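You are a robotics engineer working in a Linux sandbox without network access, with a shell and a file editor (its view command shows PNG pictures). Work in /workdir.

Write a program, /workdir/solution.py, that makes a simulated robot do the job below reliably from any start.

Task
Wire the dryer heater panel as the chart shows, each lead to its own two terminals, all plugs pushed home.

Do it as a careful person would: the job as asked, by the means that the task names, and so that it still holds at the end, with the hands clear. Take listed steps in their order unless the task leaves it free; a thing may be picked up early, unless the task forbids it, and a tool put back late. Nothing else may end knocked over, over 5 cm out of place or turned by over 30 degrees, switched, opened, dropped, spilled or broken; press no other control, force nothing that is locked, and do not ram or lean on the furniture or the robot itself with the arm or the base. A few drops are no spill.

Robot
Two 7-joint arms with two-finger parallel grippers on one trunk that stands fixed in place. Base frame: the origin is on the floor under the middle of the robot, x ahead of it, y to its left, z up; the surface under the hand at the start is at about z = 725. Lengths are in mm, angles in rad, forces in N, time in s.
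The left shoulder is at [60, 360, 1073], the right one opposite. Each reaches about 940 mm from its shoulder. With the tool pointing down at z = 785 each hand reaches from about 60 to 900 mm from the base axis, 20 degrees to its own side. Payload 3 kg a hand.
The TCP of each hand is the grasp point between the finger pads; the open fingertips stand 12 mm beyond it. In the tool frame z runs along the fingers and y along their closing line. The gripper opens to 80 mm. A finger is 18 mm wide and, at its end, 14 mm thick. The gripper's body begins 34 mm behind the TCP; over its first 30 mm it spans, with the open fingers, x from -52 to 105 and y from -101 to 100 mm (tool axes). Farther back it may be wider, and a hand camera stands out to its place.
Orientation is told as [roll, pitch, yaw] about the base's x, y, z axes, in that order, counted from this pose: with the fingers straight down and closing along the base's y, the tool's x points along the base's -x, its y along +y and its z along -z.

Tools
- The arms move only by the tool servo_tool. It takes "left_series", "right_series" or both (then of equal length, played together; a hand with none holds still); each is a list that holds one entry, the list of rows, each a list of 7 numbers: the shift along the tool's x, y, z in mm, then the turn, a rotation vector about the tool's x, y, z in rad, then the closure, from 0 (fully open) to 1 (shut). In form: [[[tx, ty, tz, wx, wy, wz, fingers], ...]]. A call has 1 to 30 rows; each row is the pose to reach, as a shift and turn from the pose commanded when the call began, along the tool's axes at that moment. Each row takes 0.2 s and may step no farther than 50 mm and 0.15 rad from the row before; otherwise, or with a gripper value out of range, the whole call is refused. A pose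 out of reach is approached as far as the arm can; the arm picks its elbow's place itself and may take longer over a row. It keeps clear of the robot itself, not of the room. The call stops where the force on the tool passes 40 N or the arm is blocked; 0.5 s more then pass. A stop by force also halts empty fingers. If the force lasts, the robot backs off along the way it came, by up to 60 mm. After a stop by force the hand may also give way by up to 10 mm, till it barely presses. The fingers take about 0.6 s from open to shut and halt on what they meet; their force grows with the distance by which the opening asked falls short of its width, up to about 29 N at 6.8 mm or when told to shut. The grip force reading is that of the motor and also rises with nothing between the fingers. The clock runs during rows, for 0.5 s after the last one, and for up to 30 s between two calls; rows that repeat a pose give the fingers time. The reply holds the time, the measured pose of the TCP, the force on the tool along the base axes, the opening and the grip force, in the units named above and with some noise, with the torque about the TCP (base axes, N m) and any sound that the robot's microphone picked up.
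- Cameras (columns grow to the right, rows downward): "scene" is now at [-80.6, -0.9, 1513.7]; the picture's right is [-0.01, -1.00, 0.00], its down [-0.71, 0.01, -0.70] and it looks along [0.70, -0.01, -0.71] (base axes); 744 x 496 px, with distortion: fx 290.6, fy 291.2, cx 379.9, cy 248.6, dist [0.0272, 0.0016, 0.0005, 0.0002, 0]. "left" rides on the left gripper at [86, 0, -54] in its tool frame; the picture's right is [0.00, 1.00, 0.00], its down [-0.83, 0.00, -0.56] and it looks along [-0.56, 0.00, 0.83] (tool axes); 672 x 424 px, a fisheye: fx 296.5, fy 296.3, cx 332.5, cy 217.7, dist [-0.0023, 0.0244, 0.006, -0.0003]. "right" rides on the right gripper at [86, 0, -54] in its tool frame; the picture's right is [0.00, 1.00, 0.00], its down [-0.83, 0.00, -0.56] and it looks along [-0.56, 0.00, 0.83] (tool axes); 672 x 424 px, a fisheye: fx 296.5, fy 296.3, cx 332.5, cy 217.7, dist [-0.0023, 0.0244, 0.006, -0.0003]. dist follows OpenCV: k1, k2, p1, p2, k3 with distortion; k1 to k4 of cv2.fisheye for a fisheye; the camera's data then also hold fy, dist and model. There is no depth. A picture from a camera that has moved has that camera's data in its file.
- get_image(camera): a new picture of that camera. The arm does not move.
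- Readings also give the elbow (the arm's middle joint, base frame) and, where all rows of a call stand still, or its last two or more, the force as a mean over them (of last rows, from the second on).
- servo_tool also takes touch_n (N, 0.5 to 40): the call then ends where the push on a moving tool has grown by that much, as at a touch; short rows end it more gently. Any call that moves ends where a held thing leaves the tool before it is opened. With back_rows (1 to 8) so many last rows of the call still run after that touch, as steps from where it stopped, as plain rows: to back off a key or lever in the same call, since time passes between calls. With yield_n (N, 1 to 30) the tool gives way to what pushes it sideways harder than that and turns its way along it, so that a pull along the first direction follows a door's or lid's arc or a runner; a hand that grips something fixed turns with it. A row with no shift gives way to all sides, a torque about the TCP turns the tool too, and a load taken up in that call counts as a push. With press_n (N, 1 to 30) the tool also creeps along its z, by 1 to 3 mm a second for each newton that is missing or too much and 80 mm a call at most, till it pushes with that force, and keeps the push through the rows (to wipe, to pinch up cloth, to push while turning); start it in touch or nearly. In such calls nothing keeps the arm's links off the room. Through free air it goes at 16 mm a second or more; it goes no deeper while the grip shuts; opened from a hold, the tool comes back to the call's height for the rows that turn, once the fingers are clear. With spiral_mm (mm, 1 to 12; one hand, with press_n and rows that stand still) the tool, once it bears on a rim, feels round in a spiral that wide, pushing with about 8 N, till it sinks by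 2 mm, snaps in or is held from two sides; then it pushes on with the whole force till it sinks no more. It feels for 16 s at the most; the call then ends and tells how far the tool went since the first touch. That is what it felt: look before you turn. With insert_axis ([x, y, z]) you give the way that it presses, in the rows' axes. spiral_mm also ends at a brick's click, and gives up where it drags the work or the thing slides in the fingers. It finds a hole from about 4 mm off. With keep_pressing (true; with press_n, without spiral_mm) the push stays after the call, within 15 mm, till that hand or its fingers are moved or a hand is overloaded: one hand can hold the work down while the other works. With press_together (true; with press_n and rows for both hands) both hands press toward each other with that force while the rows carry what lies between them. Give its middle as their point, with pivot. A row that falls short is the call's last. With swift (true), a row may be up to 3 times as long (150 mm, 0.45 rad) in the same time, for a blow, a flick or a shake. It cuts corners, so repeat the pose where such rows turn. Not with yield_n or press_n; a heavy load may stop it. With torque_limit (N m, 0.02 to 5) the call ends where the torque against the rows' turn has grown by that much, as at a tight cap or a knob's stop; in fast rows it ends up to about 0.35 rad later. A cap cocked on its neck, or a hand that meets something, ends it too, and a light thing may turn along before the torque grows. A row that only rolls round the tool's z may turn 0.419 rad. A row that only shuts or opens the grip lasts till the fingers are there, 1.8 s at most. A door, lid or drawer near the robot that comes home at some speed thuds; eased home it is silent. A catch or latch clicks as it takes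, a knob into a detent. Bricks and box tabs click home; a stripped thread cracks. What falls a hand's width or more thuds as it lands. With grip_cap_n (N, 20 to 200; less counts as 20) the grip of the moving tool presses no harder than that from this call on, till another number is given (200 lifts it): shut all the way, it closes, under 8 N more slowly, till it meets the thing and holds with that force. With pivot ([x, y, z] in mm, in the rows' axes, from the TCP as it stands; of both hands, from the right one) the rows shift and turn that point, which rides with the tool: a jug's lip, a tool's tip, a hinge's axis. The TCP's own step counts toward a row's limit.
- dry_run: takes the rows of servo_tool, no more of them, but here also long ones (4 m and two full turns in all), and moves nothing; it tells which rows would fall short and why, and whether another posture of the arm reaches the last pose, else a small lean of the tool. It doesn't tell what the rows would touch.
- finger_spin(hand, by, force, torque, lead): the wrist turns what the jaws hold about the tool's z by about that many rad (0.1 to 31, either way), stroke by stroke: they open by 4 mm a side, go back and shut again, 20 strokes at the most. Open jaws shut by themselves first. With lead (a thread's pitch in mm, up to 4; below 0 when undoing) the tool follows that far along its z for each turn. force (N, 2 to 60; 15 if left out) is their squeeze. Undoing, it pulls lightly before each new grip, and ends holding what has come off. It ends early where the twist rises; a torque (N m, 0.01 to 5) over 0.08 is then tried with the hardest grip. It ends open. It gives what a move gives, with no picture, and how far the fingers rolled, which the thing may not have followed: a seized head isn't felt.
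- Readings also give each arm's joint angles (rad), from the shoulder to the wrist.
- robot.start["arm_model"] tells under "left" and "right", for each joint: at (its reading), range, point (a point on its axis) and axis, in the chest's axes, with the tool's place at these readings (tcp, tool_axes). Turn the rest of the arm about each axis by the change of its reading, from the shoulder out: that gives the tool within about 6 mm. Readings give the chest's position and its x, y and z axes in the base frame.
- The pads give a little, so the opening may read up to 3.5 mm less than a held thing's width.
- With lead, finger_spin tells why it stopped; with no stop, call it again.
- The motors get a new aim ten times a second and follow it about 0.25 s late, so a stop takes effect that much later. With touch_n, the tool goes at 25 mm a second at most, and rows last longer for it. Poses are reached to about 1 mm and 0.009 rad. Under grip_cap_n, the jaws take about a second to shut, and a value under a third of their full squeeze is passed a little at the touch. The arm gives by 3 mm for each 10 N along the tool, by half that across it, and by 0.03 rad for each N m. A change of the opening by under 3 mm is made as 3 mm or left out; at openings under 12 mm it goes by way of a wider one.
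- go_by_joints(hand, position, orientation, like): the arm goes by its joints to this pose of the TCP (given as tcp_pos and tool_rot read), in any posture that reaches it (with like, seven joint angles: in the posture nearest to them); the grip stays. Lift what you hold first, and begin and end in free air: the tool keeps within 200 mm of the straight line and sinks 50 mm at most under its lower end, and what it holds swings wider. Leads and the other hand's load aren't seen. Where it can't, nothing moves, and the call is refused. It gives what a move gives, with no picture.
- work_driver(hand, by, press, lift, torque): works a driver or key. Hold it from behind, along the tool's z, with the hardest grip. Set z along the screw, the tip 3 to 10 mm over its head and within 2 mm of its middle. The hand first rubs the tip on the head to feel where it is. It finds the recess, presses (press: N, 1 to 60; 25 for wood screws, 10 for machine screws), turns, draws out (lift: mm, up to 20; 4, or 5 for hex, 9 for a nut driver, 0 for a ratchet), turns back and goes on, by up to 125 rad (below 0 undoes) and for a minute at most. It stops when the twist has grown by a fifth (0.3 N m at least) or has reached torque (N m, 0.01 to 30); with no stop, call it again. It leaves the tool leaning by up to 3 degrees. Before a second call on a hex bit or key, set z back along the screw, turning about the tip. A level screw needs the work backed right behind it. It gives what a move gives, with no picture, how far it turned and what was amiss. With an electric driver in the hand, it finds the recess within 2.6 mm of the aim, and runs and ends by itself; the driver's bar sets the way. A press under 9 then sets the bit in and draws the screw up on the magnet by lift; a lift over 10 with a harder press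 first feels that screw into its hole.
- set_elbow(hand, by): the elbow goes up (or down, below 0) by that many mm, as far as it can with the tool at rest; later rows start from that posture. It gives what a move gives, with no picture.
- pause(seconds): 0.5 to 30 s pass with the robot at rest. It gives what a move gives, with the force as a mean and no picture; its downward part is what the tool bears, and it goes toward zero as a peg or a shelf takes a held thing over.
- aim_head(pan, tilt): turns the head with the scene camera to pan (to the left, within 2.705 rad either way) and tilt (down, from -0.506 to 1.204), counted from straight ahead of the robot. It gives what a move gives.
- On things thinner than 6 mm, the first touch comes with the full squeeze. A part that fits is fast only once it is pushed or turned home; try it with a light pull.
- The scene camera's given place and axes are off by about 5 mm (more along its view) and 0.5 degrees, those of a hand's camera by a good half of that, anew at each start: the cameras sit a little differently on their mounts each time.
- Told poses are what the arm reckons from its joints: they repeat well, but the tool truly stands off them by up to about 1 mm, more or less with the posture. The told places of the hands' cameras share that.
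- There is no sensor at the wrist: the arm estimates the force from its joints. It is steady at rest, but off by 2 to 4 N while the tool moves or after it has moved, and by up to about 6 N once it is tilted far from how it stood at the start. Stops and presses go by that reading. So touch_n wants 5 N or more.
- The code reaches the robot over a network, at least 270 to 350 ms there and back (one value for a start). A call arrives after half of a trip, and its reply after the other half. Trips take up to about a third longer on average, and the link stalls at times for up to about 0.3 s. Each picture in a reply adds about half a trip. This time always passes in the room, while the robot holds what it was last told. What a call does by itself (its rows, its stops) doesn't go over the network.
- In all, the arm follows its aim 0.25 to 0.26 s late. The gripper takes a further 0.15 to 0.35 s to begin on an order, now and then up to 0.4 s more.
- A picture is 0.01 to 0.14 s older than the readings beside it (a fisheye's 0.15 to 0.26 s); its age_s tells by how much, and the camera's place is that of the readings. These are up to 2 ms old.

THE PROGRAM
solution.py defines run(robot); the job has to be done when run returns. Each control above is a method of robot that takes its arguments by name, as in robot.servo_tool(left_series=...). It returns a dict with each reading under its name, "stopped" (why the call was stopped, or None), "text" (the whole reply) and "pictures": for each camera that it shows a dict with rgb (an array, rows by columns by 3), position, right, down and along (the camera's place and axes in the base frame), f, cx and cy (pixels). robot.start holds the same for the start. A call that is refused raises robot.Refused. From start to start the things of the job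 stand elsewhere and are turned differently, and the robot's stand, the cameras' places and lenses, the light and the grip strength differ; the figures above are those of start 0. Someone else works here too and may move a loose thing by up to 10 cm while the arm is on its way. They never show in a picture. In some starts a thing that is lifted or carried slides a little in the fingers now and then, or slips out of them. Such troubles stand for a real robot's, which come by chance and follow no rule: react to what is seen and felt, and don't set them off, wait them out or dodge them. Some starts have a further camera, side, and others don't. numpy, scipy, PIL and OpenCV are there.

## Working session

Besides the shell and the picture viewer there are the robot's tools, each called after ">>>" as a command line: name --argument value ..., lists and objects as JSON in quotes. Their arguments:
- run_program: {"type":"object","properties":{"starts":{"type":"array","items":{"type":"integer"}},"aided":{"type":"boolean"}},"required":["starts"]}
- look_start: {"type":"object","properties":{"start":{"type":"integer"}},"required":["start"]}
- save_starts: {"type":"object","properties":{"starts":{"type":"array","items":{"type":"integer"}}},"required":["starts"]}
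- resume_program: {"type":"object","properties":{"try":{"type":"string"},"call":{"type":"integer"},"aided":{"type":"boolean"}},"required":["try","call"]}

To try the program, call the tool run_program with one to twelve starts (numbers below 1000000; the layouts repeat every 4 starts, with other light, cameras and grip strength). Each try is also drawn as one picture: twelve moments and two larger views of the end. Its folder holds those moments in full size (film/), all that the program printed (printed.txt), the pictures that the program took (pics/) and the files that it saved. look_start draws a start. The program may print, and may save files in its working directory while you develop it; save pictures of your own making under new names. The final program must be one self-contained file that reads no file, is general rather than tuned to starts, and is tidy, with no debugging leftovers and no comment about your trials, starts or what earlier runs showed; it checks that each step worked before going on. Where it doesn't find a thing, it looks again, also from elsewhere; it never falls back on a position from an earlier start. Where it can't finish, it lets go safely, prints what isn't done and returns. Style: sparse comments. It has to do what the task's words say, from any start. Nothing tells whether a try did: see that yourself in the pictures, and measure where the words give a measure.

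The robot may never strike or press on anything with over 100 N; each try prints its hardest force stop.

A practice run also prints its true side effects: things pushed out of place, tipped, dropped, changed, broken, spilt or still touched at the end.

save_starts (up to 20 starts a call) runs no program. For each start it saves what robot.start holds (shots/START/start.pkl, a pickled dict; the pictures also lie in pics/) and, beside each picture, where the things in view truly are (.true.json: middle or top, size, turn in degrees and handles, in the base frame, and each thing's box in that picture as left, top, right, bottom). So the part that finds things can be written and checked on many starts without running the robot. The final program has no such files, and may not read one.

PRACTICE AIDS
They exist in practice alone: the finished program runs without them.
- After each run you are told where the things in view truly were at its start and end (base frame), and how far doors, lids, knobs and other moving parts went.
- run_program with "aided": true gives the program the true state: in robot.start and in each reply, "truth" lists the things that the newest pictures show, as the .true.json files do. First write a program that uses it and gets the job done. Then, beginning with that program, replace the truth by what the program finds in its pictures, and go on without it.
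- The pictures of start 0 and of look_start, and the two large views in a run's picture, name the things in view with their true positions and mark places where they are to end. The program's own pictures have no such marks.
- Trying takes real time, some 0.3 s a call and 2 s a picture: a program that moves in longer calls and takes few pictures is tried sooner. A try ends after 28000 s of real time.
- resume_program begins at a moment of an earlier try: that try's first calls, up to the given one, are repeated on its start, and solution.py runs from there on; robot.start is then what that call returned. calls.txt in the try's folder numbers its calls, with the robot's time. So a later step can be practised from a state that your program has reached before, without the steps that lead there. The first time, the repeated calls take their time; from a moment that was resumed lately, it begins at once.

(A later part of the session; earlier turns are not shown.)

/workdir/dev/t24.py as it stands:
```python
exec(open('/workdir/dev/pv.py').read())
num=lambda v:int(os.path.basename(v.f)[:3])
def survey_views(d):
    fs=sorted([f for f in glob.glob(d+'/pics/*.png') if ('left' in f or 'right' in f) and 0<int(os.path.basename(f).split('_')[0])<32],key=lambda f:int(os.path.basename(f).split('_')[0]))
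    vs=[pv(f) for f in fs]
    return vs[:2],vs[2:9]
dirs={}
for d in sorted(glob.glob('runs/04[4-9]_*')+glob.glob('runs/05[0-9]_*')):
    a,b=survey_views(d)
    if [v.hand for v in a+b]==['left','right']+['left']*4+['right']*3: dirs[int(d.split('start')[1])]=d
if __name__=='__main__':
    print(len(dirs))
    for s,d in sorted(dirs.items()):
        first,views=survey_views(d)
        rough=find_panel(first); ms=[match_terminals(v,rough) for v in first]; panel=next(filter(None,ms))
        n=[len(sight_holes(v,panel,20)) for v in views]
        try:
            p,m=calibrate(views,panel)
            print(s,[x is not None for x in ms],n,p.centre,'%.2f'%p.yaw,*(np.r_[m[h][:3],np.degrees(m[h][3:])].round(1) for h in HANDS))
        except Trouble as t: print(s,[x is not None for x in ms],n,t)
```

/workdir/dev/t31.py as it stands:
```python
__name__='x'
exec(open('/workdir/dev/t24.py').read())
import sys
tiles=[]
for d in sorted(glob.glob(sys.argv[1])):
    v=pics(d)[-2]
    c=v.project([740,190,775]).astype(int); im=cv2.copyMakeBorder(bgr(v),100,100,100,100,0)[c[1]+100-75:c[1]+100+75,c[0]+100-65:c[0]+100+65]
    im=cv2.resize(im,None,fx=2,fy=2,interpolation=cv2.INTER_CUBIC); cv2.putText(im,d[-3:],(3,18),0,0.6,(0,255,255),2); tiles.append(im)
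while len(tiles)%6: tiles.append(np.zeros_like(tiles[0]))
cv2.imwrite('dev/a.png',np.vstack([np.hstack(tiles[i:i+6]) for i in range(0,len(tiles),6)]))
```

View /workdir/dev/a.png

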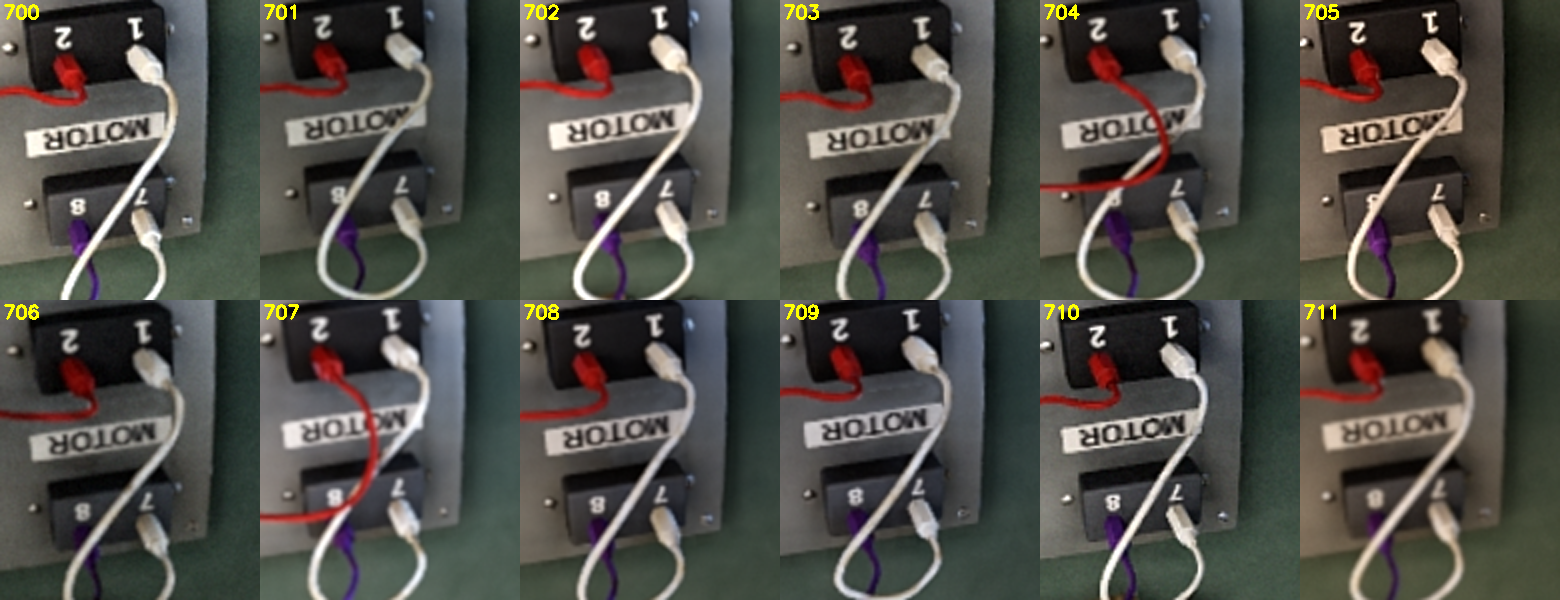

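```bash
cd /workdir; md5sum solution.py; cat src/m2_cam.py src/m3a_panel.py src/m3d_chart.py; grep -n "#" solution.py | grep -v -- "-----"
```

```text
81863db8b24815e304883db63d08e6b6  solution.py
# ------------------------------------------------------------------ cameras

CAMERA_AT = np.array([86.0, 0.0, -54.0])
CAMERA_ALONG = unit([-0.56, 0.0, 0.83])


def viewpoint(target, yaw, pitch, distance):
    R = attitude(yaw, pitch)
    return np.asarray(target, float) - R @ (CAMERA_AT + CAMERA_ALONG * distance), R


class View:
    """One picture of a hand's fisheye camera."""

    def __init__(self, picture, hand, pose, mount=np.zeros(6)):
        self.hand, self.pose, self.rgb = hand, pose, np.ascontiguousarray(picture["rgb"])
        self.told_p = np.array(picture["position"], float)
        self.told_R = Rotation.from_matrix(np.c_[picture["right"], picture["down"], picture["along"]]).as_matrix()
        self.focal = np.array([picture["f"], picture.get("fy", picture["f"])])
        self.centre = np.array([picture["cx"], picture["cy"]])
        self.lens = np.r_[picture["dist"][3::-1], 1.0]
        self.ground = None  # the same picture without the thing that is looked for, if there is one
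        self.remount(mount)

    def remount(self, mount):
        """Correct the camera's told place by a shift and a turn in its own axes."""
        self.p, self.R = self.told_p + self.told_R @ mount[:3], self.told_R @ turn(mount[3:])

    def project(self, points):
        v = (np.asarray(points, float) - self.p) @ self.R
        r = np.hypot(v[..., 0], v[..., 1]) + 1e-9
        angle = np.arctan2(r, v[..., 2])
        return v[..., :2] * (angle * np.polyval(self.lens, angle ** 2) / r)[..., None] * self.focal + self.centre

    def sees(self, points):
        """Whether the points are in the picture and clear of the open gripper."""
        u, v = np.moveaxis((self.project(points) - self.centre) / self.focal, -1, 0)
        fingers = (v > 0.2) & (np.abs(u) > 0.3)
        return (np.hypot(u, v) < 1.08) & (v > -0.69) & (v < 0.5) & ~fingers

    def sample(self, points, image=None):
        """The picture's values at a grid of points in space."""
        pixels = self.project(points).astype(np.float32)
        return cv2.remap(self.rgb if image is None else image, pixels, None, cv2.INTER_LINEAR)


# -------------------------------------------------------------------- panel

PLATE_Z, BLOCK_Z = 737.0, 761.5
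TERMINALS = np.array([[x, y, 0] for x in (-50, 50) for y in (169, 131, 19, -19, -131, -169)], float)
PALE = (2, 3, 8, 9)


def level_grid(origin, yaw, half, pitch):
    """Points of a level patch: rows run along the heading, columns to its left."""
    a, b = (np.arange(-round(h / pitch), round(h / pitch) + 1) * pitch for h in half)
    return origin + a[:, None, None] * heading(yaw) + b[None, :, None] * heading(yaw + 90)


def peak(score):
    """Row and column of the highest score, between pixels."""
    at = np.array(np.unravel_index(np.argmax(score), score.shape))
    fine = at.astype(float)
    for axis, step in enumerate(np.eye(2, dtype=int)):
        if 0 < at[axis] < score.shape[axis] - 1:
            low, mid, high = (score[tuple(at + k * step)] for k in (-1, 0, 1))
            fine[axis] += 0.5 * (high - low) / (2 * mid - low - high + 1e-12)
    return fine


class Panel:
    def __init__(self, centre, yaw):
        self.centre, self.yaw = np.asarray(centre, float), yaw
        self.R = turn(UP * np.radians(yaw))
        self.sockets = self.centre + TERMINALS @ self.R.T

    def distance(self, points, inset=0):
        """Distance from the base plate, seen from above."""
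        local = (np.asarray(points) - self.centre) @ self.R
        return norm(np.maximum(np.abs(local[..., :2] + [10, 0]) - [100, 220] + inset, 0))


def find_panel(views):
    """Rough place of the panel, from its pattern of dark and pale blocks."""
    best, pitch = (0, None), 3.0
    middles = (TERMINALS[::2, :2] + TERMINALS[1::2, :2]) / 2 - [9, 0]
    for yaw in np.arange(-40, 41, 2.0):
        grid = level_grid(np.array([740, 0, BLOCK_Z]), yaw, (280, 480), pitch)
        contrast = []
        for view in views:
            shade = np.log(view.sample(grid).mean(-1).astype(np.float32) + 25)
            step = cv2.blur(shade, (21, 9)) - cv2.blur(shade, (41, 25))
            contrast.append(np.where(view.sees(grid), step, np.nan))
        seen = np.isfinite(contrast).sum(0)
        contrast = np.nansum(contrast, 0) / np.maximum(seen, 1)
        score = sum(np.tanh(ndimage.shift(contrast, -m / pitch, order=1) * (2 if 2 * i in PALE else -1.2))
                    for i, m in enumerate(middles))
        if score.max() > best[0]:
            best = score.max(), Panel(grid[np.unravel_index(score.argmax(), score.shape)], yaw)
    return best[1]


def hole_scores(view, grid, pitch, pale):
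    """How much each point of the grid looks like the middle of a terminal's hole.

    On a dark block the hole has a bright rim, and its inside may be dark or glare.
    """
    reach = round(6.5 / pitch)
    r = np.hypot(*np.mgrid[-reach:reach + 1, -reach:reach + 1]).astype(np.float32) * pitch
    rim, inside = np.exp(-(r - 3.5) ** 2 / 0.9), np.clip(3.4 - r, 0, 1)
    shapes = [-inside] if pale else [rim + glare * inside for glare in (-1.2, -0.3, 0.4)]
    patch = np.pad(view.sample(grid).mean(-1).astype(np.float32), reach, "edge")
    return np.max([cv2.matchTemplate(patch, shape, cv2.TM_CCOEFF_NORMED) for shape in shapes], 0)


def match_terminals(view, rough):
    """The panel's place as this view has it, from its whole pattern of holes; None if that is not seen."""
    pitch, best = 0.7, (6.5, None)
    grid = level_grid(np.r_[rough.centre[:2], BLOCK_Z], rough.yaw, (130, 230), pitch)
    maps = [ndimage.maximum_filter(hole_scores(view, grid, pitch, pale) * view.sees(grid), 7) for pale in (0, 1)]
    middle, reach = np.array(grid.shape[:2]) // 2, 48
    for yaw, scale in itertools.product(np.arange(-9, 9.1, 0.5), np.arange(0.93, 1.071, 0.01)):
        spots = np.round(middle + (TERMINALS @ turn(UP * np.radians(yaw)).T)[:, :2] * scale / pitch).astype(int)
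        score = sum(maps[i in PALE][r - reach:r + reach + 1, c - reach:c + reach + 1] ** 2
                    for i, (r, c) in enumerate(spots))
        if score.max() > best[0]:
            at = np.round(middle + peak(cv2.blur(score, (5, 5))) - reach).astype(int)
            best = score.max(), Panel(view.p + (grid[tuple(at)] - view.p) / scale, rough.yaw + yaw)
    match_terminals.score = best[0]  # dev
    return best[1]


def sight_holes(view, panel, reach):
    """(terminal, pixel) of each hole that the view shows well, within `reach` of where it is expected."""
    pitch, scores = 0.25, {}
    for i, socket in enumerate(panel.sockets):
        sight = view.p - socket
        if view.sees(socket) and sight[2] > 0.4 * norm(sight) and norm(sight) ** 2 / sight[2] < 520:
            grid = level_grid(socket, 0, (reach + 7,) * 2, pitch)
            scores[i] = hole_scores(view, grid, pitch, i in PALE)[28:-28, 28:-28]
    if not scores:
        return []
    common = peak(sum(cv2.blur(ndimage.maximum_filter(s, 15), (7, 7)) ** 2 for s in scores.values()))
    found, cells = [], np.moveaxis(np.indices((round(2 * reach / pitch) + 1,) * 2), 0, -1)
    for i, score in scores.items():
        score = np.where(norm(cells - common) * pitch < 4.5, score, 0)
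        at = peak(score)
        if score.max() > 0.6 and norm(at - common) * pitch < 4:
            found.append((i, view.project(panel.sockets[i] + np.r_[at * pitch - reach, 0])))
    return found


def calibrate(views, panel):
    """Fit the panel's place and the true mounts of both cameras to the holes seen."""
    prior = np.tile([1 / 3, 1 / 3, 1 / 7, 150, 150, 150], 2)
    x = np.r_[panel.centre, panel.yaw, np.zeros(12 + 3 * len(views))]

    def apply(x):
        mounts = dict(zip(HANDS, x[4:16].reshape(2, 6)))
        for view in views:
            view.remount(mounts[view.hand])
        return Panel(x[:3], x[3]), mounts

    def errors(x):
        sockets, slack = apply(x)[0].sockets, x[16:].reshape(-1, 3)
        misses = [(view.project(sockets[i] + s) - pixel) / 0.4
                  for view, holes, s in zip(views, sightings, slack) for i, pixel in holes]
        return np.r_[np.ravel(misses), x[4:16] * prior, x[16:] / 0.4, (x[2] - BLOCK_Z) / 3]

    expected = [match_terminals(view, panel) for view in views]
    for reach, fewest in ((5, 6), (8, 6), (3, 12)):
        sightings = [sight_holes(view, place, reach) if place else [] for view, place in zip(views, expected)]
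        if any(sum(len(s) for v, s in zip(views, sightings) if v.hand == h) < fewest for h in HANDS):
            raise Trouble("too few terminals seen")
        x = optimize.least_squares(errors, x, loss="soft_l1", f_scale=2.0, x_scale="jac").x
        expected = [apply(x)[0]] * len(views)
    return apply(x)


def panel_shift(views, panel, near):
    """How far the terminals around a point stand from where the views expect them."""
    holes = [(view, panel.sockets[i], pixel) for view in views for i, pixel in sight_holes(view, panel, 6)
             if norm(panel.sockets[i] - near) < 120]

    def errors(shift):
        misses = [(view.project(socket + shift) - pixel) / (0.5 + norm(socket - near) / 100)
                  for view, socket, pixel in holes]
        return np.r_[np.ravel(misses), shift / 1.2]

    return optimize.least_squares(errors, np.zeros(3), loss="soft_l1", f_scale=2.0).x


# -------------------------------------------------------------------- chart

def drawn_line(ratio, colour):
    """Middles of the two discs that the longest thin line of this colour joins, or None."""
    mask = np.uint8(colour_strength(ratio, colour, 0.8) > 0.15)
    swatches = cv2.morphologyEx(mask, cv2.MORPH_OPEN, np.ones((12, 12)))
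    mask[cv2.dilate(swatches, np.ones((9, 9))) > 0] = 0
    found = cv2.HoughLinesP(mask, 1, np.pi / 180, 30, minLineLength=40, maxLineGap=16)
    if found is None:
        return None
    ends = max(found.reshape(-1, 2, 2).astype(float), key=lambda e: norm(e[1] - e[0]))
    points, along = np.argwhere(mask)[:, ::-1], unit(ends[1] - ends[0])
    local = (points - ends.mean(0)) @ np.c_[along, [-along[1], along[0]]]
    points = points[(np.abs(local[:, 1]) < 8) & (np.abs(local[:, 0]) < norm(ends[1] - ends[0]) / 2 + 25)]
    middle = points.mean(0)
    along = np.linalg.svd(points - middle, full_matrices=False)[2][0]
    return middle + np.outer(np.percentile((points - middle) @ along, [1, 99]) + [-14, 14], along)


def number_ends(ends):
    """The terminal at each end of the diagram's lines; None unless one reading clearly fits best."""
    pattern, fits = -TERMINALS[:, 1::-1] * [1, 1.13], {}
    flat, (a, b) = pattern @ [1, 1j], ends[[np.argmin(ends[:, 0]), np.argmax(ends[:, 0])]] @ [1, 1j]
    for i, j in itertools.permutations(range(12), 2):
        factor = (b - a) / (flat[j] - flat[i])
        if 0.6 < abs(factor) < 1.4 and abs(np.angle(factor)) < 0.4:
            drawn = (a + factor * (flat - flat[i])).view(float).reshape(12, 2)
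            terminals = optimize.linear_sum_assignment(norm(ends[:, None] - drawn) ** 2)[1]
            warp = cv2.findHomography(pattern[terminals], ends)[0]
            if warp is not None:
                exact = cv2.perspectiveTransform(pattern[None, terminals], warp)[0]
                fit = norm(exact - ends).max() + norm(drawn[terminals] - ends).max() / 10
                fits[tuple(terminals.tolist())] = min(fit, fits.get(tuple(terminals.tolist()), fit))
    ranked = sorted(fits, key=fits.get)
    clear = ranked and fits[ranked[0]] < 6 and all(fits[other] > fits[ranked[0]] + 2 for other in ranked[1:])
    return list(ranked[0]) if clear else None


def read_chart(view, middle):
    """The two terminals of each colour, from the chart's diagram of the panel; None if unclear.

    The white line has no hue, so white gets the two terminals that are left.
    """
    rows, columns = np.arange(230, -230, -1)[:, None, None], np.arange(380, -380, -1)[None, :, None]
    flat = view.sample(middle + rows * np.array([0.5, 0, 0.866]) + columns * heading(90))
    paper = ndimage.grey_closing(cv2.blur(flat, (3, 3)), (25, 25, 1)) + np.float32(1)
    white = ndimage.minimum_filter(paper.min(-1), 35)
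    ratio = np.where((white > 0.55 * np.percentile(white, 97))[..., None], flat / paper, 1)
    lines = [drawn_line(ratio, colour) for colour in HUES]
    terminals = all(line is not None for line in lines) and number_ends(np.concatenate(lines))
    if not terminals:
        return None
    terminals += set(range(12)).difference(terminals)
    return {colour: tuple(sorted(terminals[2 * k:2 * k + 2])) for k, colour in enumerate(COLOURS)}


186:        self.ground = None  # the same picture without the thing that is looked for, if there is one
798:    WAITS = np.array(list(itertools.product(range(60, 151, 15), range(20, 101, 20))))  # way from the terminal, yaw
929:# Where the pin feels for the hole: (ahead, left) of the place sighted, from the middle outward.
941:        self.shallow = {}  # for each terminal: how many times running a plug stopped short of its bottom
942:        self.hang = {}  # for each hand that holds the lead: how far ahead and below its free end hangs
943:        self.upright = {}  # for each hand that holds a plug ready for plugging in: its angle to the fingers
968:    # ---- places
997:    # ---- looking
1065:    # ---- lifting a lead from the table
1178:    # ---- taking the hanging plug
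1212:            rig.lower_elbow(hand, 1260)  # turns the bulge of this forearm away from the other hand
1295:    # ---- plugging in
1412:    # ---- the whole job
```

>>> run_program --starts '[81234,90417,123456,234567,345672,456789,567890,678903,789012,890121,901230,999999]'

```text
start 81234: the program ran to its end; ended at 1660 s after 819 calls; force stops 0; side effects: none; picture: runs/069_start81234/film.png
truly, at the start (base frame, mm): red lead middle [756.0, -323.0, 729.0]; red plug middle [631.0, -273.0, 730.0], turned 160.0 degrees; red plug middle [883.0, -367.0, 730.0], turned 164.0 degrees; orange lead middle [797.0, 425.0, 728.0]; orange plug middle [662.0, 429.0, 730.0], turned -175.0 degrees; orange plug middle [932.0, 421.0, 730.0], turned 171.0 degrees; yellow lead middle [703.0, 267.0, 728.0]; yellow plug middle [570.0, 246.0, 730.0], turned -165.0 degrees; yellow plug middle [836.0, 288.0, 730.0], turned -178.0 degrees; blue lead middle [772.0, 308.0, 728.0]; blue plug middle [638.0, 325.0, 730.0], turned -180.0 degrees; blue plug middle [906.0, 292.0, 730.0], turned 167.0 degrees; purple lead middle [679.0, -211.0, 728.0]; purple plug middle [548.0, -180.0, 730.0], turned 173.0 degrees; purple plug middle [811.0, -241.0, 730.0], turned 160.0 degrees; white lead middle [773.0, -304.0, 728.0]
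truly, at the end (base frame, mm): red lead middle [697.0, 89.0, 787.0]; red plug middle [690.0, 161.0, 772.0], turned 39.0 degrees; red plug middle [690.0, 49.0, 772.0], turned 153.0 degrees; orange lead middle [749.0, -29.0, 824.0]; orange plug middle [689.0, 10.0, 773.0], turned 23.0 degrees; orange plug middle [790.0, -101.0, 772.0], turned -66.0 degrees; yellow lead middle [746.0, -107.0, 819.0]; yellow plug middle [690.0, -139.0, 772.0], turned 16.0 degrees; yellow plug middle [790.0, -139.0, 772.0], turned -86.0 degrees; blue lead middle [747.0, -56.0, 817.0]; blue plug middle [690.0, -101.0, 772.0], turned -48.0 degrees; blue plug middle [790.0, 11.0, 772.0], turned -99.0 degrees; purple lead middle [790.0, 98.0, 841.0]; purple plug middle [790.0, 49.0, 772.0], turned 71.0 degrees; purple plug middle [790.0, 160.0, 772.0], turned 61.0 degrees; white lead middle [751.0, 172.0, 828.0]
Setback: the plug stopped short in terminal 3
All leads are plugged in as the chart shows.

start 90417: the program ran to its end; ended at 1755 s after 829 calls; force stops 0; side effects: none; picture: runs/069_start90417/film.png
truly, at the start (base frame, mm): red lead middle [771.0, -229.0, 729.0]; red plug middle [646.0, -280.0, 730.0], turned -166.0 degrees; red plug middle [895.0, -177.0, 730.0], turned -156.0 degrees; orange lead middle [770.0, 429.0, 728.0]; orange plug middle [636.0, 444.0, 730.0], turned -180.0 degrees; orange plug middle [904.0, 416.0, 730.0], turned 167.0 degrees; yellow lead middle [689.0, 289.0, 728.0]; yellow plug middle [554.0, 296.0, 730.0], turned -177.0 degrees; yellow plug middle [823.0, 283.0, 730.0], turned 170.0 degrees; blue lead middle [754.0, 327.0, 728.0]; blue plug middle [619.0, 333.0, 730.0], turned -175.0 degrees; blue plug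 middle [889.0, 323.0, 730.0], turned 172.0 degrees; purple lead middle [765.0, -235.0, 728.0]; purple plug middle [632.0, -218.0, 730.0], turned -171.0 degrees; purple plug middle [898.0, -251.0, 730.0], turned 172.0 degrees; white lead middle [678.0, -359.0, 728.0]
truly, at the end (base frame, mm): red lead middle [703.0, 89.0, 792.0]; red plug middle [690.0, 161.0, 772.0], turned 58.0 degrees; red plug middle [690.0, 49.0, 772.0], turned 153.0 degrees; orange lead middle [752.0, -29.0, 825.0]; orange plug middle [690.0, 11.0, 772.0], turned 25.0 degrees; orange plug middle [790.0, -101.0, 772.0], turned -82.0 degrees; yellow lead middle [742.0, -109.0, 823.0]; yellow plug middle [690.0, -139.0, 772.0], turned 13.0 degrees; yellow plug middle [790.0, -140.0, 772.0], turned -61.0 degrees; blue lead middle [750.0, -59.0, 820.0]; blue plug middle [690.0, -101.0, 772.0], turned -32.0 degrees; blue plug middle [790.0, 11.0, 772.0], turned -129.0 degrees; purple lead middle [796.0, 99.0, 841.0]; purple plug middle [790.0, 49.0, 772.0], turned 75.0 degrees; purple plug middle [790.0, 161.0, 772.0], turned 77.0 degrees; white lead middle [748.0, 172.0, 825.0]
All leads are plugged in as the chart shows.

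start 123456: the program ran to its end; ended at 1659 s after 814 calls; force stops 0; side effects: none; picture: runs/069_start123456/film.png
truly, at the start (base frame, mm): red lead middle [766.0, -244.0, 728.0]; red plug middle [640.0, -283.0, 730.0], turned -173.0 degrees; red plug middle [882.0, -177.0, 730.0], turned -150.0 degrees; orange lead middle [742.0, 393.0, 728.0]; orange plug middle [609.0, 413.0, 730.0], turned 178.0 degrees; orange plug middle [875.0, 374.0, 730.0], turned 164.0 degrees; yellow lead middle [787.0, 302.0, 728.0]; yellow plug middle [652.0, 296.0, 730.0], turned -171.0 degrees; yellow plug middle [921.0, 309.0, 730.0], turned 176.0 degrees; blue lead middle [694.0, 272.0, 728.0]; blue plug middle [559.0, 267.0, 730.0], turned -170.0 degrees; blue plug middle [828.0, 278.0, 730.0], turned 177.0 degrees; purple lead middle [790.0, -241.0, 729.0]; purple plug middle [658.0, -212.0, 730.0], turned 160.0 degrees; purple plug middle [923.0, -261.0, 730.0], turned -174.0 degrees; white lead middle [792.0, -363.0, 728.0]
truly, at the end (base frame, mm): red lead middle [704.0, 90.0, 788.0]; red plug middle [690.0, 161.0, 773.0], turned 61.0 degrees; red plug middle [690.0, 49.0, 772.0], turned 150.0 degrees; orange lead middle [753.0, -27.0, 824.0]; orange plug middle [691.0, 12.0, 773.0], turned 49.0 degrees; orange plug middle [790.0, -101.0, 772.0], turned -81.0 degrees; yellow lead middle [749.0, -105.0, 816.0]; yellow plug middle [690.0, -139.0, 772.0], turned 24.0 degrees; yellow plug middle [790.0, -139.0, 772.0], turned -79.0 degrees; blue lead middle [744.0, -41.0, 818.0]; blue plug middle [689.0, -101.0, 772.0], turned -49.0 degrees; blue plug middle [790.0, 11.0, 772.0], turned -107.0 degrees; purple lead middle [791.0,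 97.0, 842.0]; purple plug middle [790.0, 49.0, 772.0], turned 75.0 degrees; purple plug middle [790.0, 160.0, 773.0], turned 64.0 degrees; white lead middle [745.0, 171.0, 827.0]
All leads are plugged in as the chart shows.

start 234567: the program ran to its end; ended at 1625 s after 813 calls; force stops 0; side effects: none; picture: runs/069_start234567/film.png
truly, at the start (base frame, mm): red lead middle [679.0, -274.0, 728.0]; red plug middle [545.0, -266.0, 730.0], turned -177.0 degrees; red plug middle [814.0, -281.0, 730.0], turned 172.0 degrees; orange lead middle [766.0, 412.0, 728.0]; orange plug middle [635.0, 443.0, 730.0], turned 173.0 degrees; orange plug middle [898.0, 383.0, 730.0], turned 160.0 degrees; yellow lead middle [751.0, 272.0, 728.0]; yellow plug middle [619.0, 303.0, 730.0], turned 173.0 degrees; yellow plug middle [882.0, 242.0, 730.0], turned 159.0 degrees; blue lead middle [695.0, 376.0, 728.0]; blue plug middle [572.0, 431.0, 730.0], turned 164.0 degrees; blue plug middle [819.0, 323.0, 730.0], turned 151.0 degrees; purple lead middle [736.0, -226.0, 728.0]; purple plug middle [601.0, -219.0, 730.0], turned -176.0 degrees; purple plug middle [870.0, -231.0, 730.0], turned 170.0 degrees; white lead middle [707.0, -358.0, 728.0]
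truly, at the end (base frame, mm): red lead middle [701.0, 91.0, 787.0]; red plug middle [690.0, 161.0, 772.0], turned 60.0 degrees; red plug middle [690.0, 49.0, 772.0], turned 150.0 degrees; orange lead middle [752.0, -28.0, 825.0]; orange plug middle [690.0, 11.0, 772.0], turned 28.0 degrees; orange plug middle [790.0, -101.0, 772.0], turned -71.0 degrees; yellow lead middle [747.0, -105.0, 817.0]; yellow plug middle [691.0, -138.0, 773.0], turned 32.0 degrees; yellow plug middle [790.0, -139.0, 772.0], turned -90.0 degrees; blue lead middle [744.0, -43.0, 819.0]; blue plug middle [690.0, -101.0, 772.0], turned -48.0 degrees; blue plug middle [790.0, 11.0, 772.0], turned -97.0 degrees; purple lead middle [791.0, 99.0, 841.0]; purple plug middle [790.0, 49.0, 772.0], turned 74.0 degrees; purple plug middle [790.0, 161.0, 772.0], turned 63.0 degrees; white lead middle [744.0, 173.0, 829.0]
All leads are plugged in as the chart shows.

start 345672: the program ran to its end; ended at 1705 s after 816 calls; force stops 0; side effects: none; picture: runs/069_start345672/film.png
truly, at the start (base frame, mm): red lead middle [766.0, -244.0, 728.0]; red plug middle [640.0, -283.0, 730.0], turned -173.0 degrees; red plug middle [882.0, -177.0, 730.0], turned -150.0 degrees; orange lead middle [742.0, 393.0, 728.0]; orange plug middle [609.0, 413.0, 730.0], turned 178.0 degrees; orange plug middle [875.0, 374.0, 730.0], turned 164.0 degrees; yellow lead middle [787.0, 302.0, 728.0]; yellow plug middle [652.0, 296.0, 730.0], turned -171.0 degrees; yellow plug middle [921.0, 309.0, 730.0], turned 176.0 degrees; blue lead middle [694.0, 272.0, 728.0]; blue plug middle [559.0, 267.0, 730.0], turned -170.0 degrees; blue plug middle [828.0, 278.0, 730.0], turned 177.0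 degrees; purple lead middle [790.0, -241.0, 729.0]; purple plug middle [658.0, -212.0, 730.0], turned 160.0 degrees; purple plug middle [923.0, -261.0, 730.0], turned -174.0 degrees; white lead middle [792.0, -363.0, 728.0]
truly, at the end (base frame, mm): red lead middle [715.0, 121.0, 804.0]; red plug middle [691.0, 161.0, 772.0], turned 57.0 degrees; red plug middle [690.0, 49.0, 772.0], turned 91.0 degrees; orange lead middle [751.0, -30.0, 825.0]; orange plug middle [690.0, 11.0, 772.0], turned -26.0 degrees; orange plug middle [790.0, -101.0, 772.0], turned -69.0 degrees; yellow lead middle [748.0, -106.0, 819.0]; yellow plug middle [690.0, -139.0, 772.0], turned 24.0 degrees; yellow plug middle [790.0, -139.0, 772.0], turned -92.0 degrees; blue lead middle [748.0, -58.0, 818.0]; blue plug middle [690.0, -101.0, 772.0], turned -52.0 degrees; blue plug middle [790.0, 11.0, 773.0], turned -102.0 degrees; purple lead middle [797.0, 98.0, 841.0]; purple plug middle [790.0, 49.0, 772.0], turned 77.0 degrees; purple plug middle [790.0, 161.0, 772.0], turned 80.0 degrees; white lead middle [750.0, 167.0, 807.0]
All leads are plugged in as the chart shows.

start 456789: the program ran to its end; ended at 1683 s after 815 calls; force stops 1, the hardest at 40 N; side effects: none; picture: runs/069_start456789/film.png
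truly, at the start (base frame, mm): red lead middle [771.0, -229.0, 729.0]; red plug middle [646.0, -280.0, 730.0], turned -166.0 degrees; red plug middle [895.0, -177.0, 730.0], turned -156.0 degrees; orange lead middle [770.0, 429.0, 728.0]; orange plug middle [636.0, 444.0, 730.0], turned -180.0 degrees; orange plug middle [904.0, 416.0, 730.0], turned 167.0 degrees; yellow lead middle [689.0, 289.0, 728.0]; yellow plug middle [554.0, 296.0, 730.0], turned -177.0 degrees; yellow plug middle [823.0, 283.0, 730.0], turned 170.0 degrees; blue lead middle [754.0, 327.0, 728.0]; blue plug middle [619.0, 333.0, 730.0], turned -175.0 degrees; blue plug middle [889.0, 323.0, 730.0], turned 172.0 degrees; purple lead middle [765.0, -235.0, 728.0]; purple plug middle [632.0, -218.0, 730.0], turned -171.0 degrees; purple plug middle [898.0, -251.0, 730.0], turned 172.0 degrees; white lead middle [678.0, -359.0, 728.0]
truly, at the end (base frame, mm): red lead middle [705.0, 90.0, 788.0]; red plug middle [690.0, 161.0, 772.0], turned 58.0 degrees; red plug middle [691.0, 49.0, 773.0], turned 153.0 degrees; orange lead middle [751.0, -29.0, 822.0]; orange plug middle [689.0, 11.0, 773.0], turned -1.0 degrees; orange plug middle [790.0, -101.0, 772.0], turned -70.0 degrees; yellow lead middle [746.0, -107.0, 819.0]; yellow plug middle [690.0, -139.0, 772.0], turned 16.0 degrees; yellow plug middle [790.0, -139.0, 772.0], turned -90.0 degrees; blue lead middle [748.0, -61.0, 815.0]; blue plug middle [690.0, -101.0, 772.0], turned -67.0 degrees; blue plug middle [790.0, 11.0, 772.0], turned -98.0 degrees; purple lead middle [789.0, 99.0, 841.0]; purple plug middle [790.0, 49.0, 772.0], turned 71.0 degrees; purple plug middle [790.0, 161.0, 772.0], turned 64.0 degrees; white lead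 middle [745.0, 171.0, 828.0]
All leads are plugged in as the chart shows.

start 567890: the program ran to its end; ended at 1695 s after 809 calls; force stops 0; side effects: none; picture: runs/069_start567890/film.png
truly, at the start (base frame, mm): red lead middle [756.0, -323.0, 729.0]; red plug middle [631.0, -273.0, 730.0], turned 160.0 degrees; red plug middle [883.0, -367.0, 730.0], turned 164.0 degrees; orange lead middle [797.0, 425.0, 728.0]; orange plug middle [662.0, 429.0, 730.0], turned -175.0 degrees; orange plug middle [932.0, 421.0, 730.0], turned 171.0 degrees; yellow lead middle [703.0, 267.0, 728.0]; yellow plug middle [570.0, 246.0, 730.0], turned -165.0 degrees; yellow plug middle [836.0, 288.0, 730.0], turned -178.0 degrees; blue lead middle [772.0, 308.0, 728.0]; blue plug middle [638.0, 325.0, 730.0], turned -180.0 degrees; blue plug middle [906.0, 292.0, 730.0], turned 167.0 degrees; purple lead middle [679.0, -211.0, 728.0]; purple plug middle [548.0, -180.0, 730.0], turned 173.0 degrees; purple plug middle [811.0, -241.0, 730.0], turned 160.0 degrees; white lead middle [773.0, -304.0, 728.0]
truly, at the end (base frame, mm): red lead middle [705.0, 89.0, 788.0]; red plug middle [690.0, 160.0, 773.0], turned 61.0 degrees; red plug middle [691.0, 49.0, 773.0], turned 152.0 degrees; orange lead middle [757.0, -29.0, 822.0]; orange plug middle [689.0, 11.0, 772.0], turned -1.0 degrees; orange plug middle [790.0, -101.0, 772.0], turned -84.0 degrees; yellow lead middle [747.0, -108.0, 819.0]; yellow plug middle [690.0, -139.0, 772.0], turned 0.0 degrees; yellow plug middle [790.0, -139.0, 772.0], turned -83.0 degrees; blue lead middle [748.0, -60.0, 816.0]; blue plug middle [690.0, -101.0, 772.0], turned -54.0 degrees; blue plug middle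 [790.0, 11.0, 772.0], turned -104.0 degrees; purple lead middle [797.0, 98.0, 841.0]; purple plug middle [790.0, 49.0, 772.0], turned 65.0 degrees; purple plug middle [790.0, 161.0, 772.0], turned 78.0 degrees; white lead middle [747.0, 172.0, 826.0]
All leads are plugged in as the chart shows.

start 678903: the program ran to its end; ended at 1661 s after 804 calls; force stops 0; side effects: none; picture: runs/069_start678903/film.png
truly, at the start (base frame, mm): red lead middle [679.0, -274.0, 728.0]; red plug middle [545.0, -266.0, 730.0], turned -177.0 degrees; red plug middle [814.0, -281.0, 730.0], turned 172.0 degrees; orange lead middle [766.0, 412.0, 728.0]; orange plug middle [635.0, 443.0, 730.0], turned 173.0 degrees; orange plug middle [898.0, 383.0, 730.0], turned 160.0 degrees; yellow lead middle [751.0, 272.0, 728.0]; yellow plug middle [619.0, 303.0, 730.0], turned 173.0 degrees; yellow plug middle [882.0, 242.0, 730.0], turned 159.0 degrees; blue lead middle [695.0, 376.0, 728.0]; blue plug middle [572.0, 431.0, 730.0], turned 164.0 degrees; blue plug middle [819.0, 323.0, 730.0], turned 151.0 degrees; purple lead middle [736.0, -226.0, 728.0]; purple plug middle [601.0, -219.0, 730.0], turned -176.0 degrees; purple plug middle [870.0, -231.0, 730.0], turned 170.0 degrees; white lead middle [707.0, -358.0, 728.0]
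truly, at the end (base frame, mm): red lead middle [700.0, 90.0, 787.0]; red plug middle [690.0, 161.0, 772.0], turned 42.0 degrees; red plug middle [690.0, 49.0, 772.0], turned 152.0 degrees; orange lead middle [755.0, -29.0, 823.0]; orange plug middle [690.0, 11.0, 772.0], turned 32.0 degrees; orange plug middle [790.0, -101.0, 772.0], turned -69.0 degrees; yellow lead middle [746.0, -107.0, 821.0]; yellow plug middle [690.0, -139.0, 772.0], turned 24.0 degrees; yellow plug middle [790.0, -139.0, 772.0], turned -90.0 degrees; blue lead middle [748.0, -56.0, 820.0]; blue plug middle [690.0, -101.0, 772.0], turned -40.0 degrees; blue plug middle [790.0, 11.0, 772.0], turned -100.0 degrees; purple lead middle [791.0, 99.0, 842.0]; purple plug middle [790.0, 49.0, 772.0], turned 76.0 degrees; purple plug middle [790.0, 161.0, 772.0], turned 62.0 degrees; white lead middle [744.0, 172.0, 829.0]
All leads are plugged in as the chart shows.

start 789012: the program ran to its end; ended at 1648 s after 810 calls; force stops 1, the hardest at 40 N; side effects: none; picture: runs/069_start789012/film.png
truly, at the start (base frame, mm): red lead middle [766.0, -244.0, 728.0]; red plug middle [640.0, -283.0, 730.0], turned -173.0 degrees; red plug middle [882.0, -177.0, 730.0], turned -150.0 degrees; orange lead middle [742.0, 393.0, 728.0]; orange plug middle [609.0, 413.0, 730.0], turned 178.0 degrees; orange plug middle [875.0, 374.0, 730.0], turned 164.0 degrees; yellow lead middle [787.0, 302.0, 728.0]; yellow plug middle [652.0, 296.0, 730.0], turned -171.0 degrees; yellow plug middle [921.0, 309.0, 730.0], turned 176.0 degrees; blue lead middle [694.0, 272.0, 728.0]; blue plug middle [559.0, 267.0, 730.0], turned -170.0 degrees; blue plug middle [828.0, 278.0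, 730.0], turned 177.0 degrees; purple lead middle [790.0, -241.0, 729.0]; purple plug middle [658.0, -212.0, 730.0], turned 160.0 degrees; purple plug middle [923.0, -261.0, 730.0], turned -174.0 degrees; white lead middle [792.0, -363.0, 728.0]
truly, at the end (base frame, mm): red lead middle [706.0, 90.0, 792.0]; red plug middle [691.0, 161.0, 773.0], turned 60.0 degrees; red plug middle [690.0, 49.0, 772.0], turned 158.0 degrees; orange lead middle [758.0, -28.0, 820.0]; orange plug middle [691.0, 11.0, 772.0], turned 23.0 degrees; orange plug middle [790.0, -101.0, 772.0], turned -71.0 degrees; yellow lead middle [749.0, -107.0, 818.0]; yellow plug middle [690.0, -139.0, 772.0], turned 4.0 degrees; yellow plug middle [790.0, -139.0, 772.0], turned -88.0 degrees; blue lead middle [748.0, -62.0, 814.0]; blue plug middle [690.0, -101.0, 772.0], turned -68.0 degrees; blue plug middle [790.0, 11.0, 772.0], turned -98.0 degrees; purple lead middle [792.0, 98.0, 841.0]; purple plug middle [790.0, 49.0, 772.0], turned 82.0 degrees; purple plug middle [790.0, 161.0, 772.0], turned 72.0 degrees; white lead middle [747.0, 168.0, 822.0]
All leads are plugged in as the chart shows.

start 890121: the program ran to its end; ended at 1658 s after 810 calls; force stops 0; side effects: none; picture: runs/069_start890121/film.png
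truly, at the start (base frame, mm): red lead middle [771.0, -229.0, 729.0]; red plug middle [646.0, -280.0, 730.0], turned -166.0 degrees; red plug middle [895.0, -177.0, 730.0], turned -156.0 degrees; orange lead middle [770.0, 430.0, 728.0]; orange plug middle [636.0, 444.0, 730.0], turned -180.0 degrees; orange plug middle [904.0, 416.0, 730.0], turned 167.0 degrees; yellow lead middle [689.0, 289.0, 728.0]; yellow plug middle [554.0, 296.0, 730.0], turned -177.0 degrees; yellow plug middle [823.0, 283.0, 730.0], turned 170.0 degrees; blue lead middle [754.0, 328.0, 728.0]; blue plug middle [619.0, 333.0, 730.0], turned -175.0 degrees; blue plug middle [888.0, 324.0, 730.0], turned 172.0 degrees; purple lead middle [765.0, -235.0, 728.0]; purple plug middle [632.0, -218.0, 730.0], turned -171.0 degrees; purple plug middle [898.0, -251.0, 730.0], turned 172.0 degrees; white lead middle [678.0, -359.0, 728.0]
truly, at the end (base frame, mm): red lead middle [700.0, 88.0, 789.0]; red plug middle [690.0, 161.0, 772.0], turned 41.0 degrees; red plug middle [690.0, 49.0, 772.0], turned 153.0 degrees; orange lead middle [751.0, -28.0, 826.0]; orange plug middle [690.0, 11.0, 772.0], turned 25.0 degrees; orange plug middle [790.0, -101.0, 772.0], turned -69.0 degrees; yellow lead middle [746.0, -106.0, 819.0]; yellow plug middle [690.0, -139.0, 772.0], turned 22.0 degrees; yellow plug middle [790.0, -139.0, 772.0], turned -91.0 degrees; blue lead middle [745.0, -49.0, 819.0]; blue plug middle [690.0, -101.0, 772.0], turned -67.0 degrees; blue plug middle [790.0, 11.0, 772.0], turned -107.0 degrees; purple lead middle [789.0, 99.0, 841.0]; purple plug middle [790.0, 48.0, 772.0], turned 80.0 degrees; purple plug middle [790.0, 161.0, 772.0], turned 62.0 degrees; white lead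 middle [750.0, 173.0, 828.0]
All leads are plugged in as the chart shows.

start 901230: the program ran to its end; ended at 1735 s after 841 calls; force stops 0; side effects: none; picture: runs/069_start901230/film.png
truly, at the start (base frame, mm): red lead middle [756.0, -323.0, 729.0]; red plug middle [631.0, -273.0, 730.0], turned 160.0 degrees; red plug middle [883.0, -367.0, 730.0], turned 164.0 degrees; orange lead middle [797.0, 425.0, 728.0]; orange plug middle [662.0, 429.0, 730.0], turned -175.0 degrees; orange plug middle [932.0, 421.0, 730.0], turned 171.0 degrees; yellow lead middle [703.0, 267.0, 728.0]; yellow plug middle [570.0, 246.0, 730.0], turned -165.0 degrees; yellow plug middle [836.0, 288.0, 730.0], turned -178.0 degrees; blue lead middle [772.0, 308.0, 728.0]; blue plug middle [638.0, 325.0, 730.0], turned -180.0 degrees; blue plug middle [906.0, 292.0, 730.0], turned 167.0 degrees; purple lead middle [679.0, -211.0, 728.0]; purple plug middle [548.0, -180.0, 730.0], turned 173.0 degrees; purple plug middle [811.0, -241.0, 730.0], turned 160.0 degrees; white lead middle [773.0, -304.0, 728.0]
truly, at the end (base frame, mm): red lead middle [703.0, 89.0, 789.0]; red plug middle [690.0, 161.0, 772.0], turned 60.0 degrees; red plug middle [691.0, 49.0, 773.0], turned 151.0 degrees; orange lead middle [750.0, -29.0, 825.0]; orange plug middle [690.0, 11.0, 772.0], turned 31.0 degrees; orange plug middle [790.0, -101.0, 772.0], turned -71.0 degrees; yellow lead middle [746.0, -107.0, 820.0]; yellow plug middle [690.0, -139.0, 772.0], turned 21.0 degrees; yellow plug middle [790.0, -139.0, 772.0], turned -84.0 degrees; blue lead middle [745.0, -54.0, 820.0]; blue plug middle [689.0, -101.0, 773.0], turned -46.0 degrees; blue plug middle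 [790.0, 11.0, 772.0], turned -102.0 degrees; purple lead middle [792.0, 99.0, 842.0]; purple plug middle [790.0, 49.0, 773.0], turned 75.0 degrees; purple plug middle [790.0, 161.0, 772.0], turned 62.0 degrees; white lead middle [746.0, 172.0, 825.0]
All leads are plugged in as the chart shows.

start 999999: the program ran to its end; ended at 1644 s after 827 calls; force stops 0; side effects: none; picture: runs/069_start999999/film.png
truly, at the start (base frame, mm): red lead middle [679.0, -274.0, 728.0]; red plug middle [545.0, -266.0, 730.0], turned -177.0 degrees; red plug middle [814.0, -281.0, 730.0], turned 172.0 degrees; orange lead middle [766.0, 412.0, 728.0]; orange plug middle [635.0, 443.0, 730.0], turned 173.0 degrees; orange plug middle [898.0, 383.0, 730.0], turned 160.0 degrees; yellow lead middle [751.0, 272.0, 728.0]; yellow plug middle [619.0, 303.0, 730.0], turned 173.0 degrees; yellow plug middle [882.0, 242.0, 730.0], turned 159.0 degrees; blue lead middle [695.0, 376.0, 728.0]; blue plug middle [572.0, 431.0, 730.0], turned 164.0 degrees; blue plug middle [819.0, 323.0, 730.0], turned 151.0 degrees; purple lead middle [736.0, -226.0, 728.0]; purple plug middle [601.0, -219.0, 730.0], turned -176.0 degrees; purple plug middle [870.0, -231.0, 730.0], turned 170.0 degrees; white lead middle [707.0, -358.0, 728.0]
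truly, at the end (base frame, mm): red lead middle [702.0, 90.0, 788.0]; red plug middle [690.0, 161.0, 772.0], turned 45.0 degrees; red plug middle [690.0, 49.0, 772.0], turned 153.0 degrees; orange lead middle [756.0, -28.0, 823.0]; orange plug middle [690.0, 11.0, 772.0], turned 29.0 degrees; orange plug middle [790.0, -101.0, 772.0], turned -71.0 degrees; yellow lead middle [748.0, -108.0, 820.0]; yellow plug middle [690.0, -139.0, 772.0], turned 32.0 degrees; yellow plug middle [790.0, -139.0, 772.0], turned -90.0 degrees; blue lead middle [748.0, -57.0, 819.0]; blue plug middle [690.0, -101.0, 772.0], turned -44.0 degrees; blue plug middle [790.0, 11.0, 772.0], turned -99.0 degrees; purple lead middle [787.0, 98.0, 842.0]; purple plug middle [790.0, 48.0, 773.0], turned 81.0 degrees; purple plug middle [790.0, 160.0, 773.0], turned 60.0 degrees; white lead middle [745.0, 174.0, 829.0]
All leads are plugged in as the chart shows.
```

```bash
cd /workdir; python3 dev/t31.py 'runs/069_*'; md5sum solution.py runs/069_start999999/solution.py runs/068_start700/solution.py; grep -c "# dev" solution.py; grep -n "open(\|pickle\|truth\|imwrite" solution.py; cat runs/06[89]_*/printed.txt | sort | uniq -c
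```

```text
81863db8b24815e304883db63d08e6b6  solution.py
81863db8b24815e304883db63d08e6b6  runs/069_start999999/solution.py
81863db8b24815e304883db63d08e6b6  runs/068_start700/solution.py
0
     24 All leads are plugged in as the chart shows.
      1 Setback: the plug stopped short in terminal 2
      1 Setback: the plug stopped short in terminal 3
      1 Setback: the plug stopped short in terminal 5
```

View /workdir/dev/a.png

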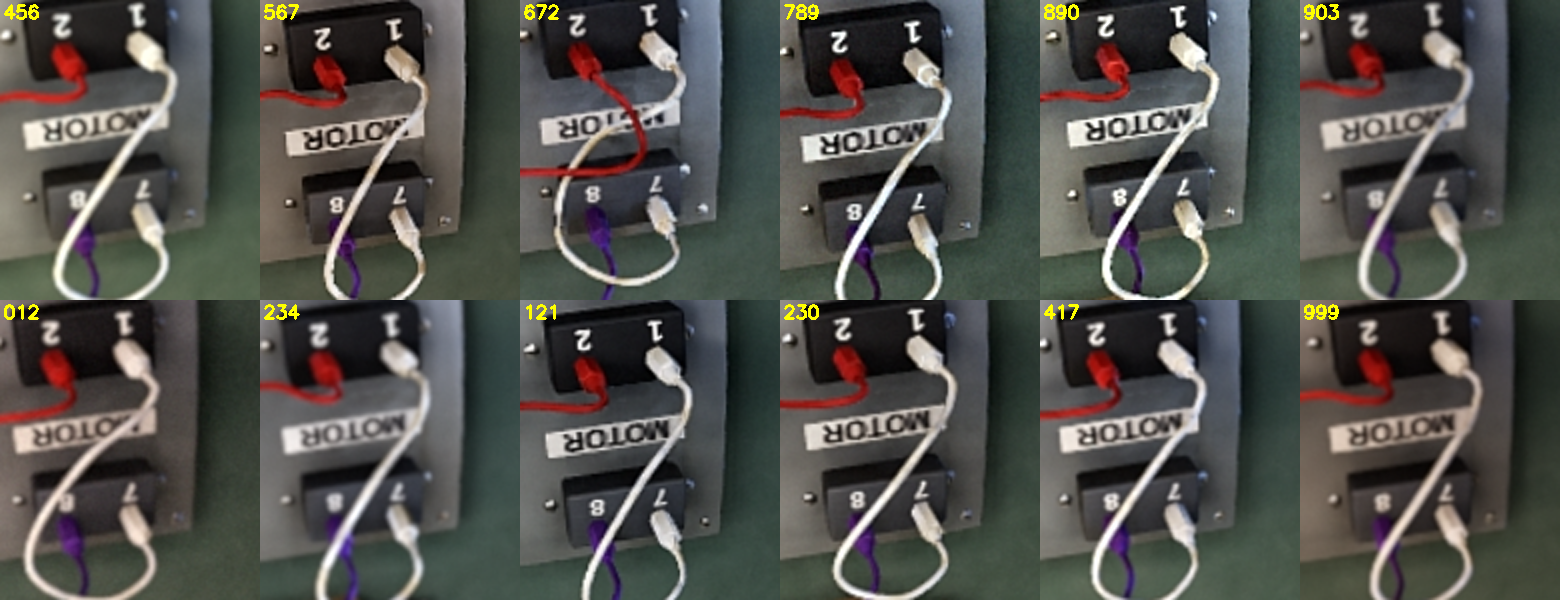

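View /workdir/runs/069_start999999/film.png

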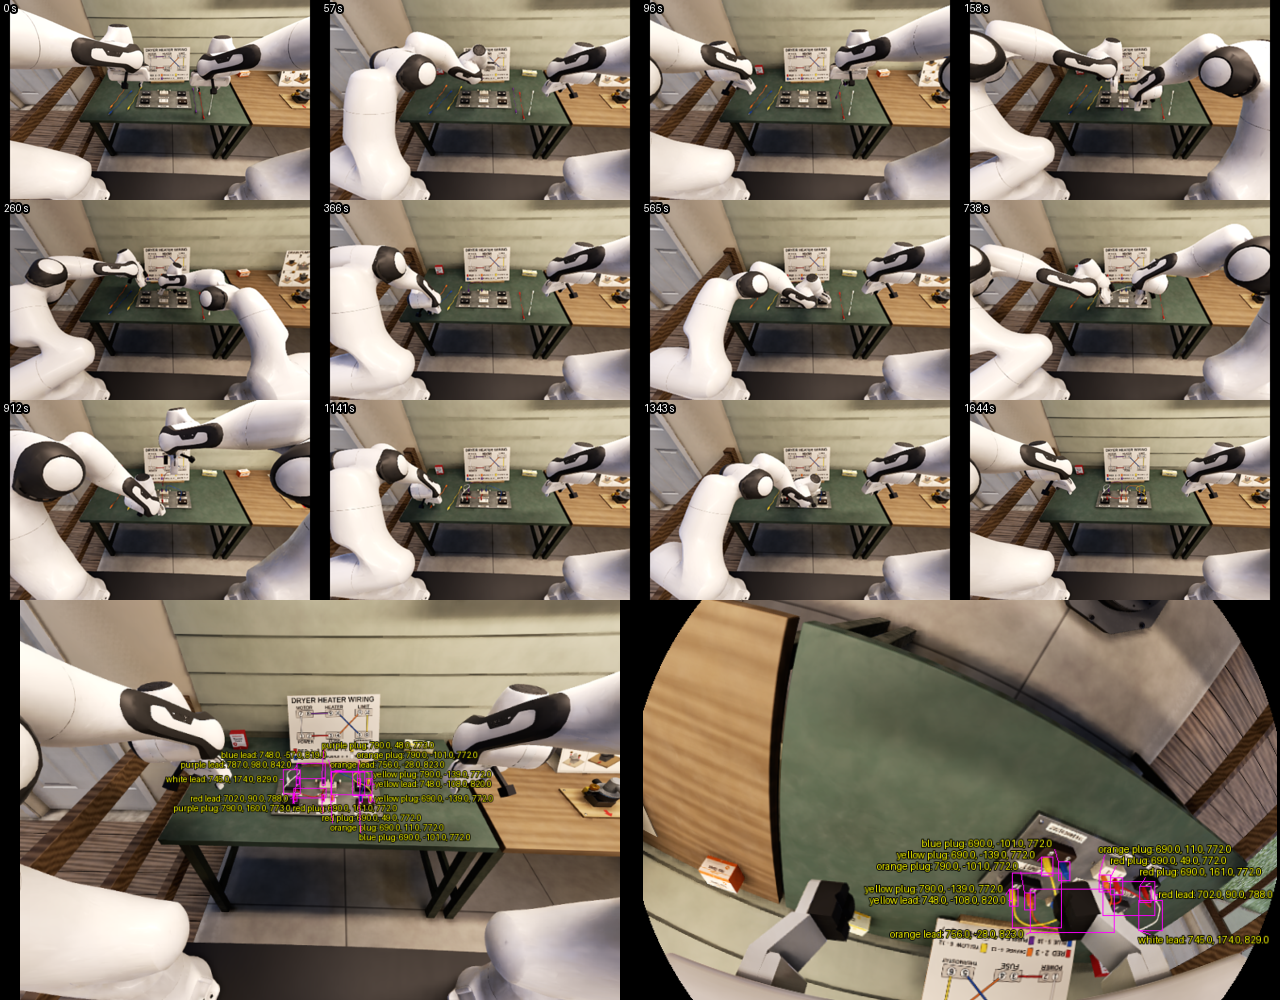

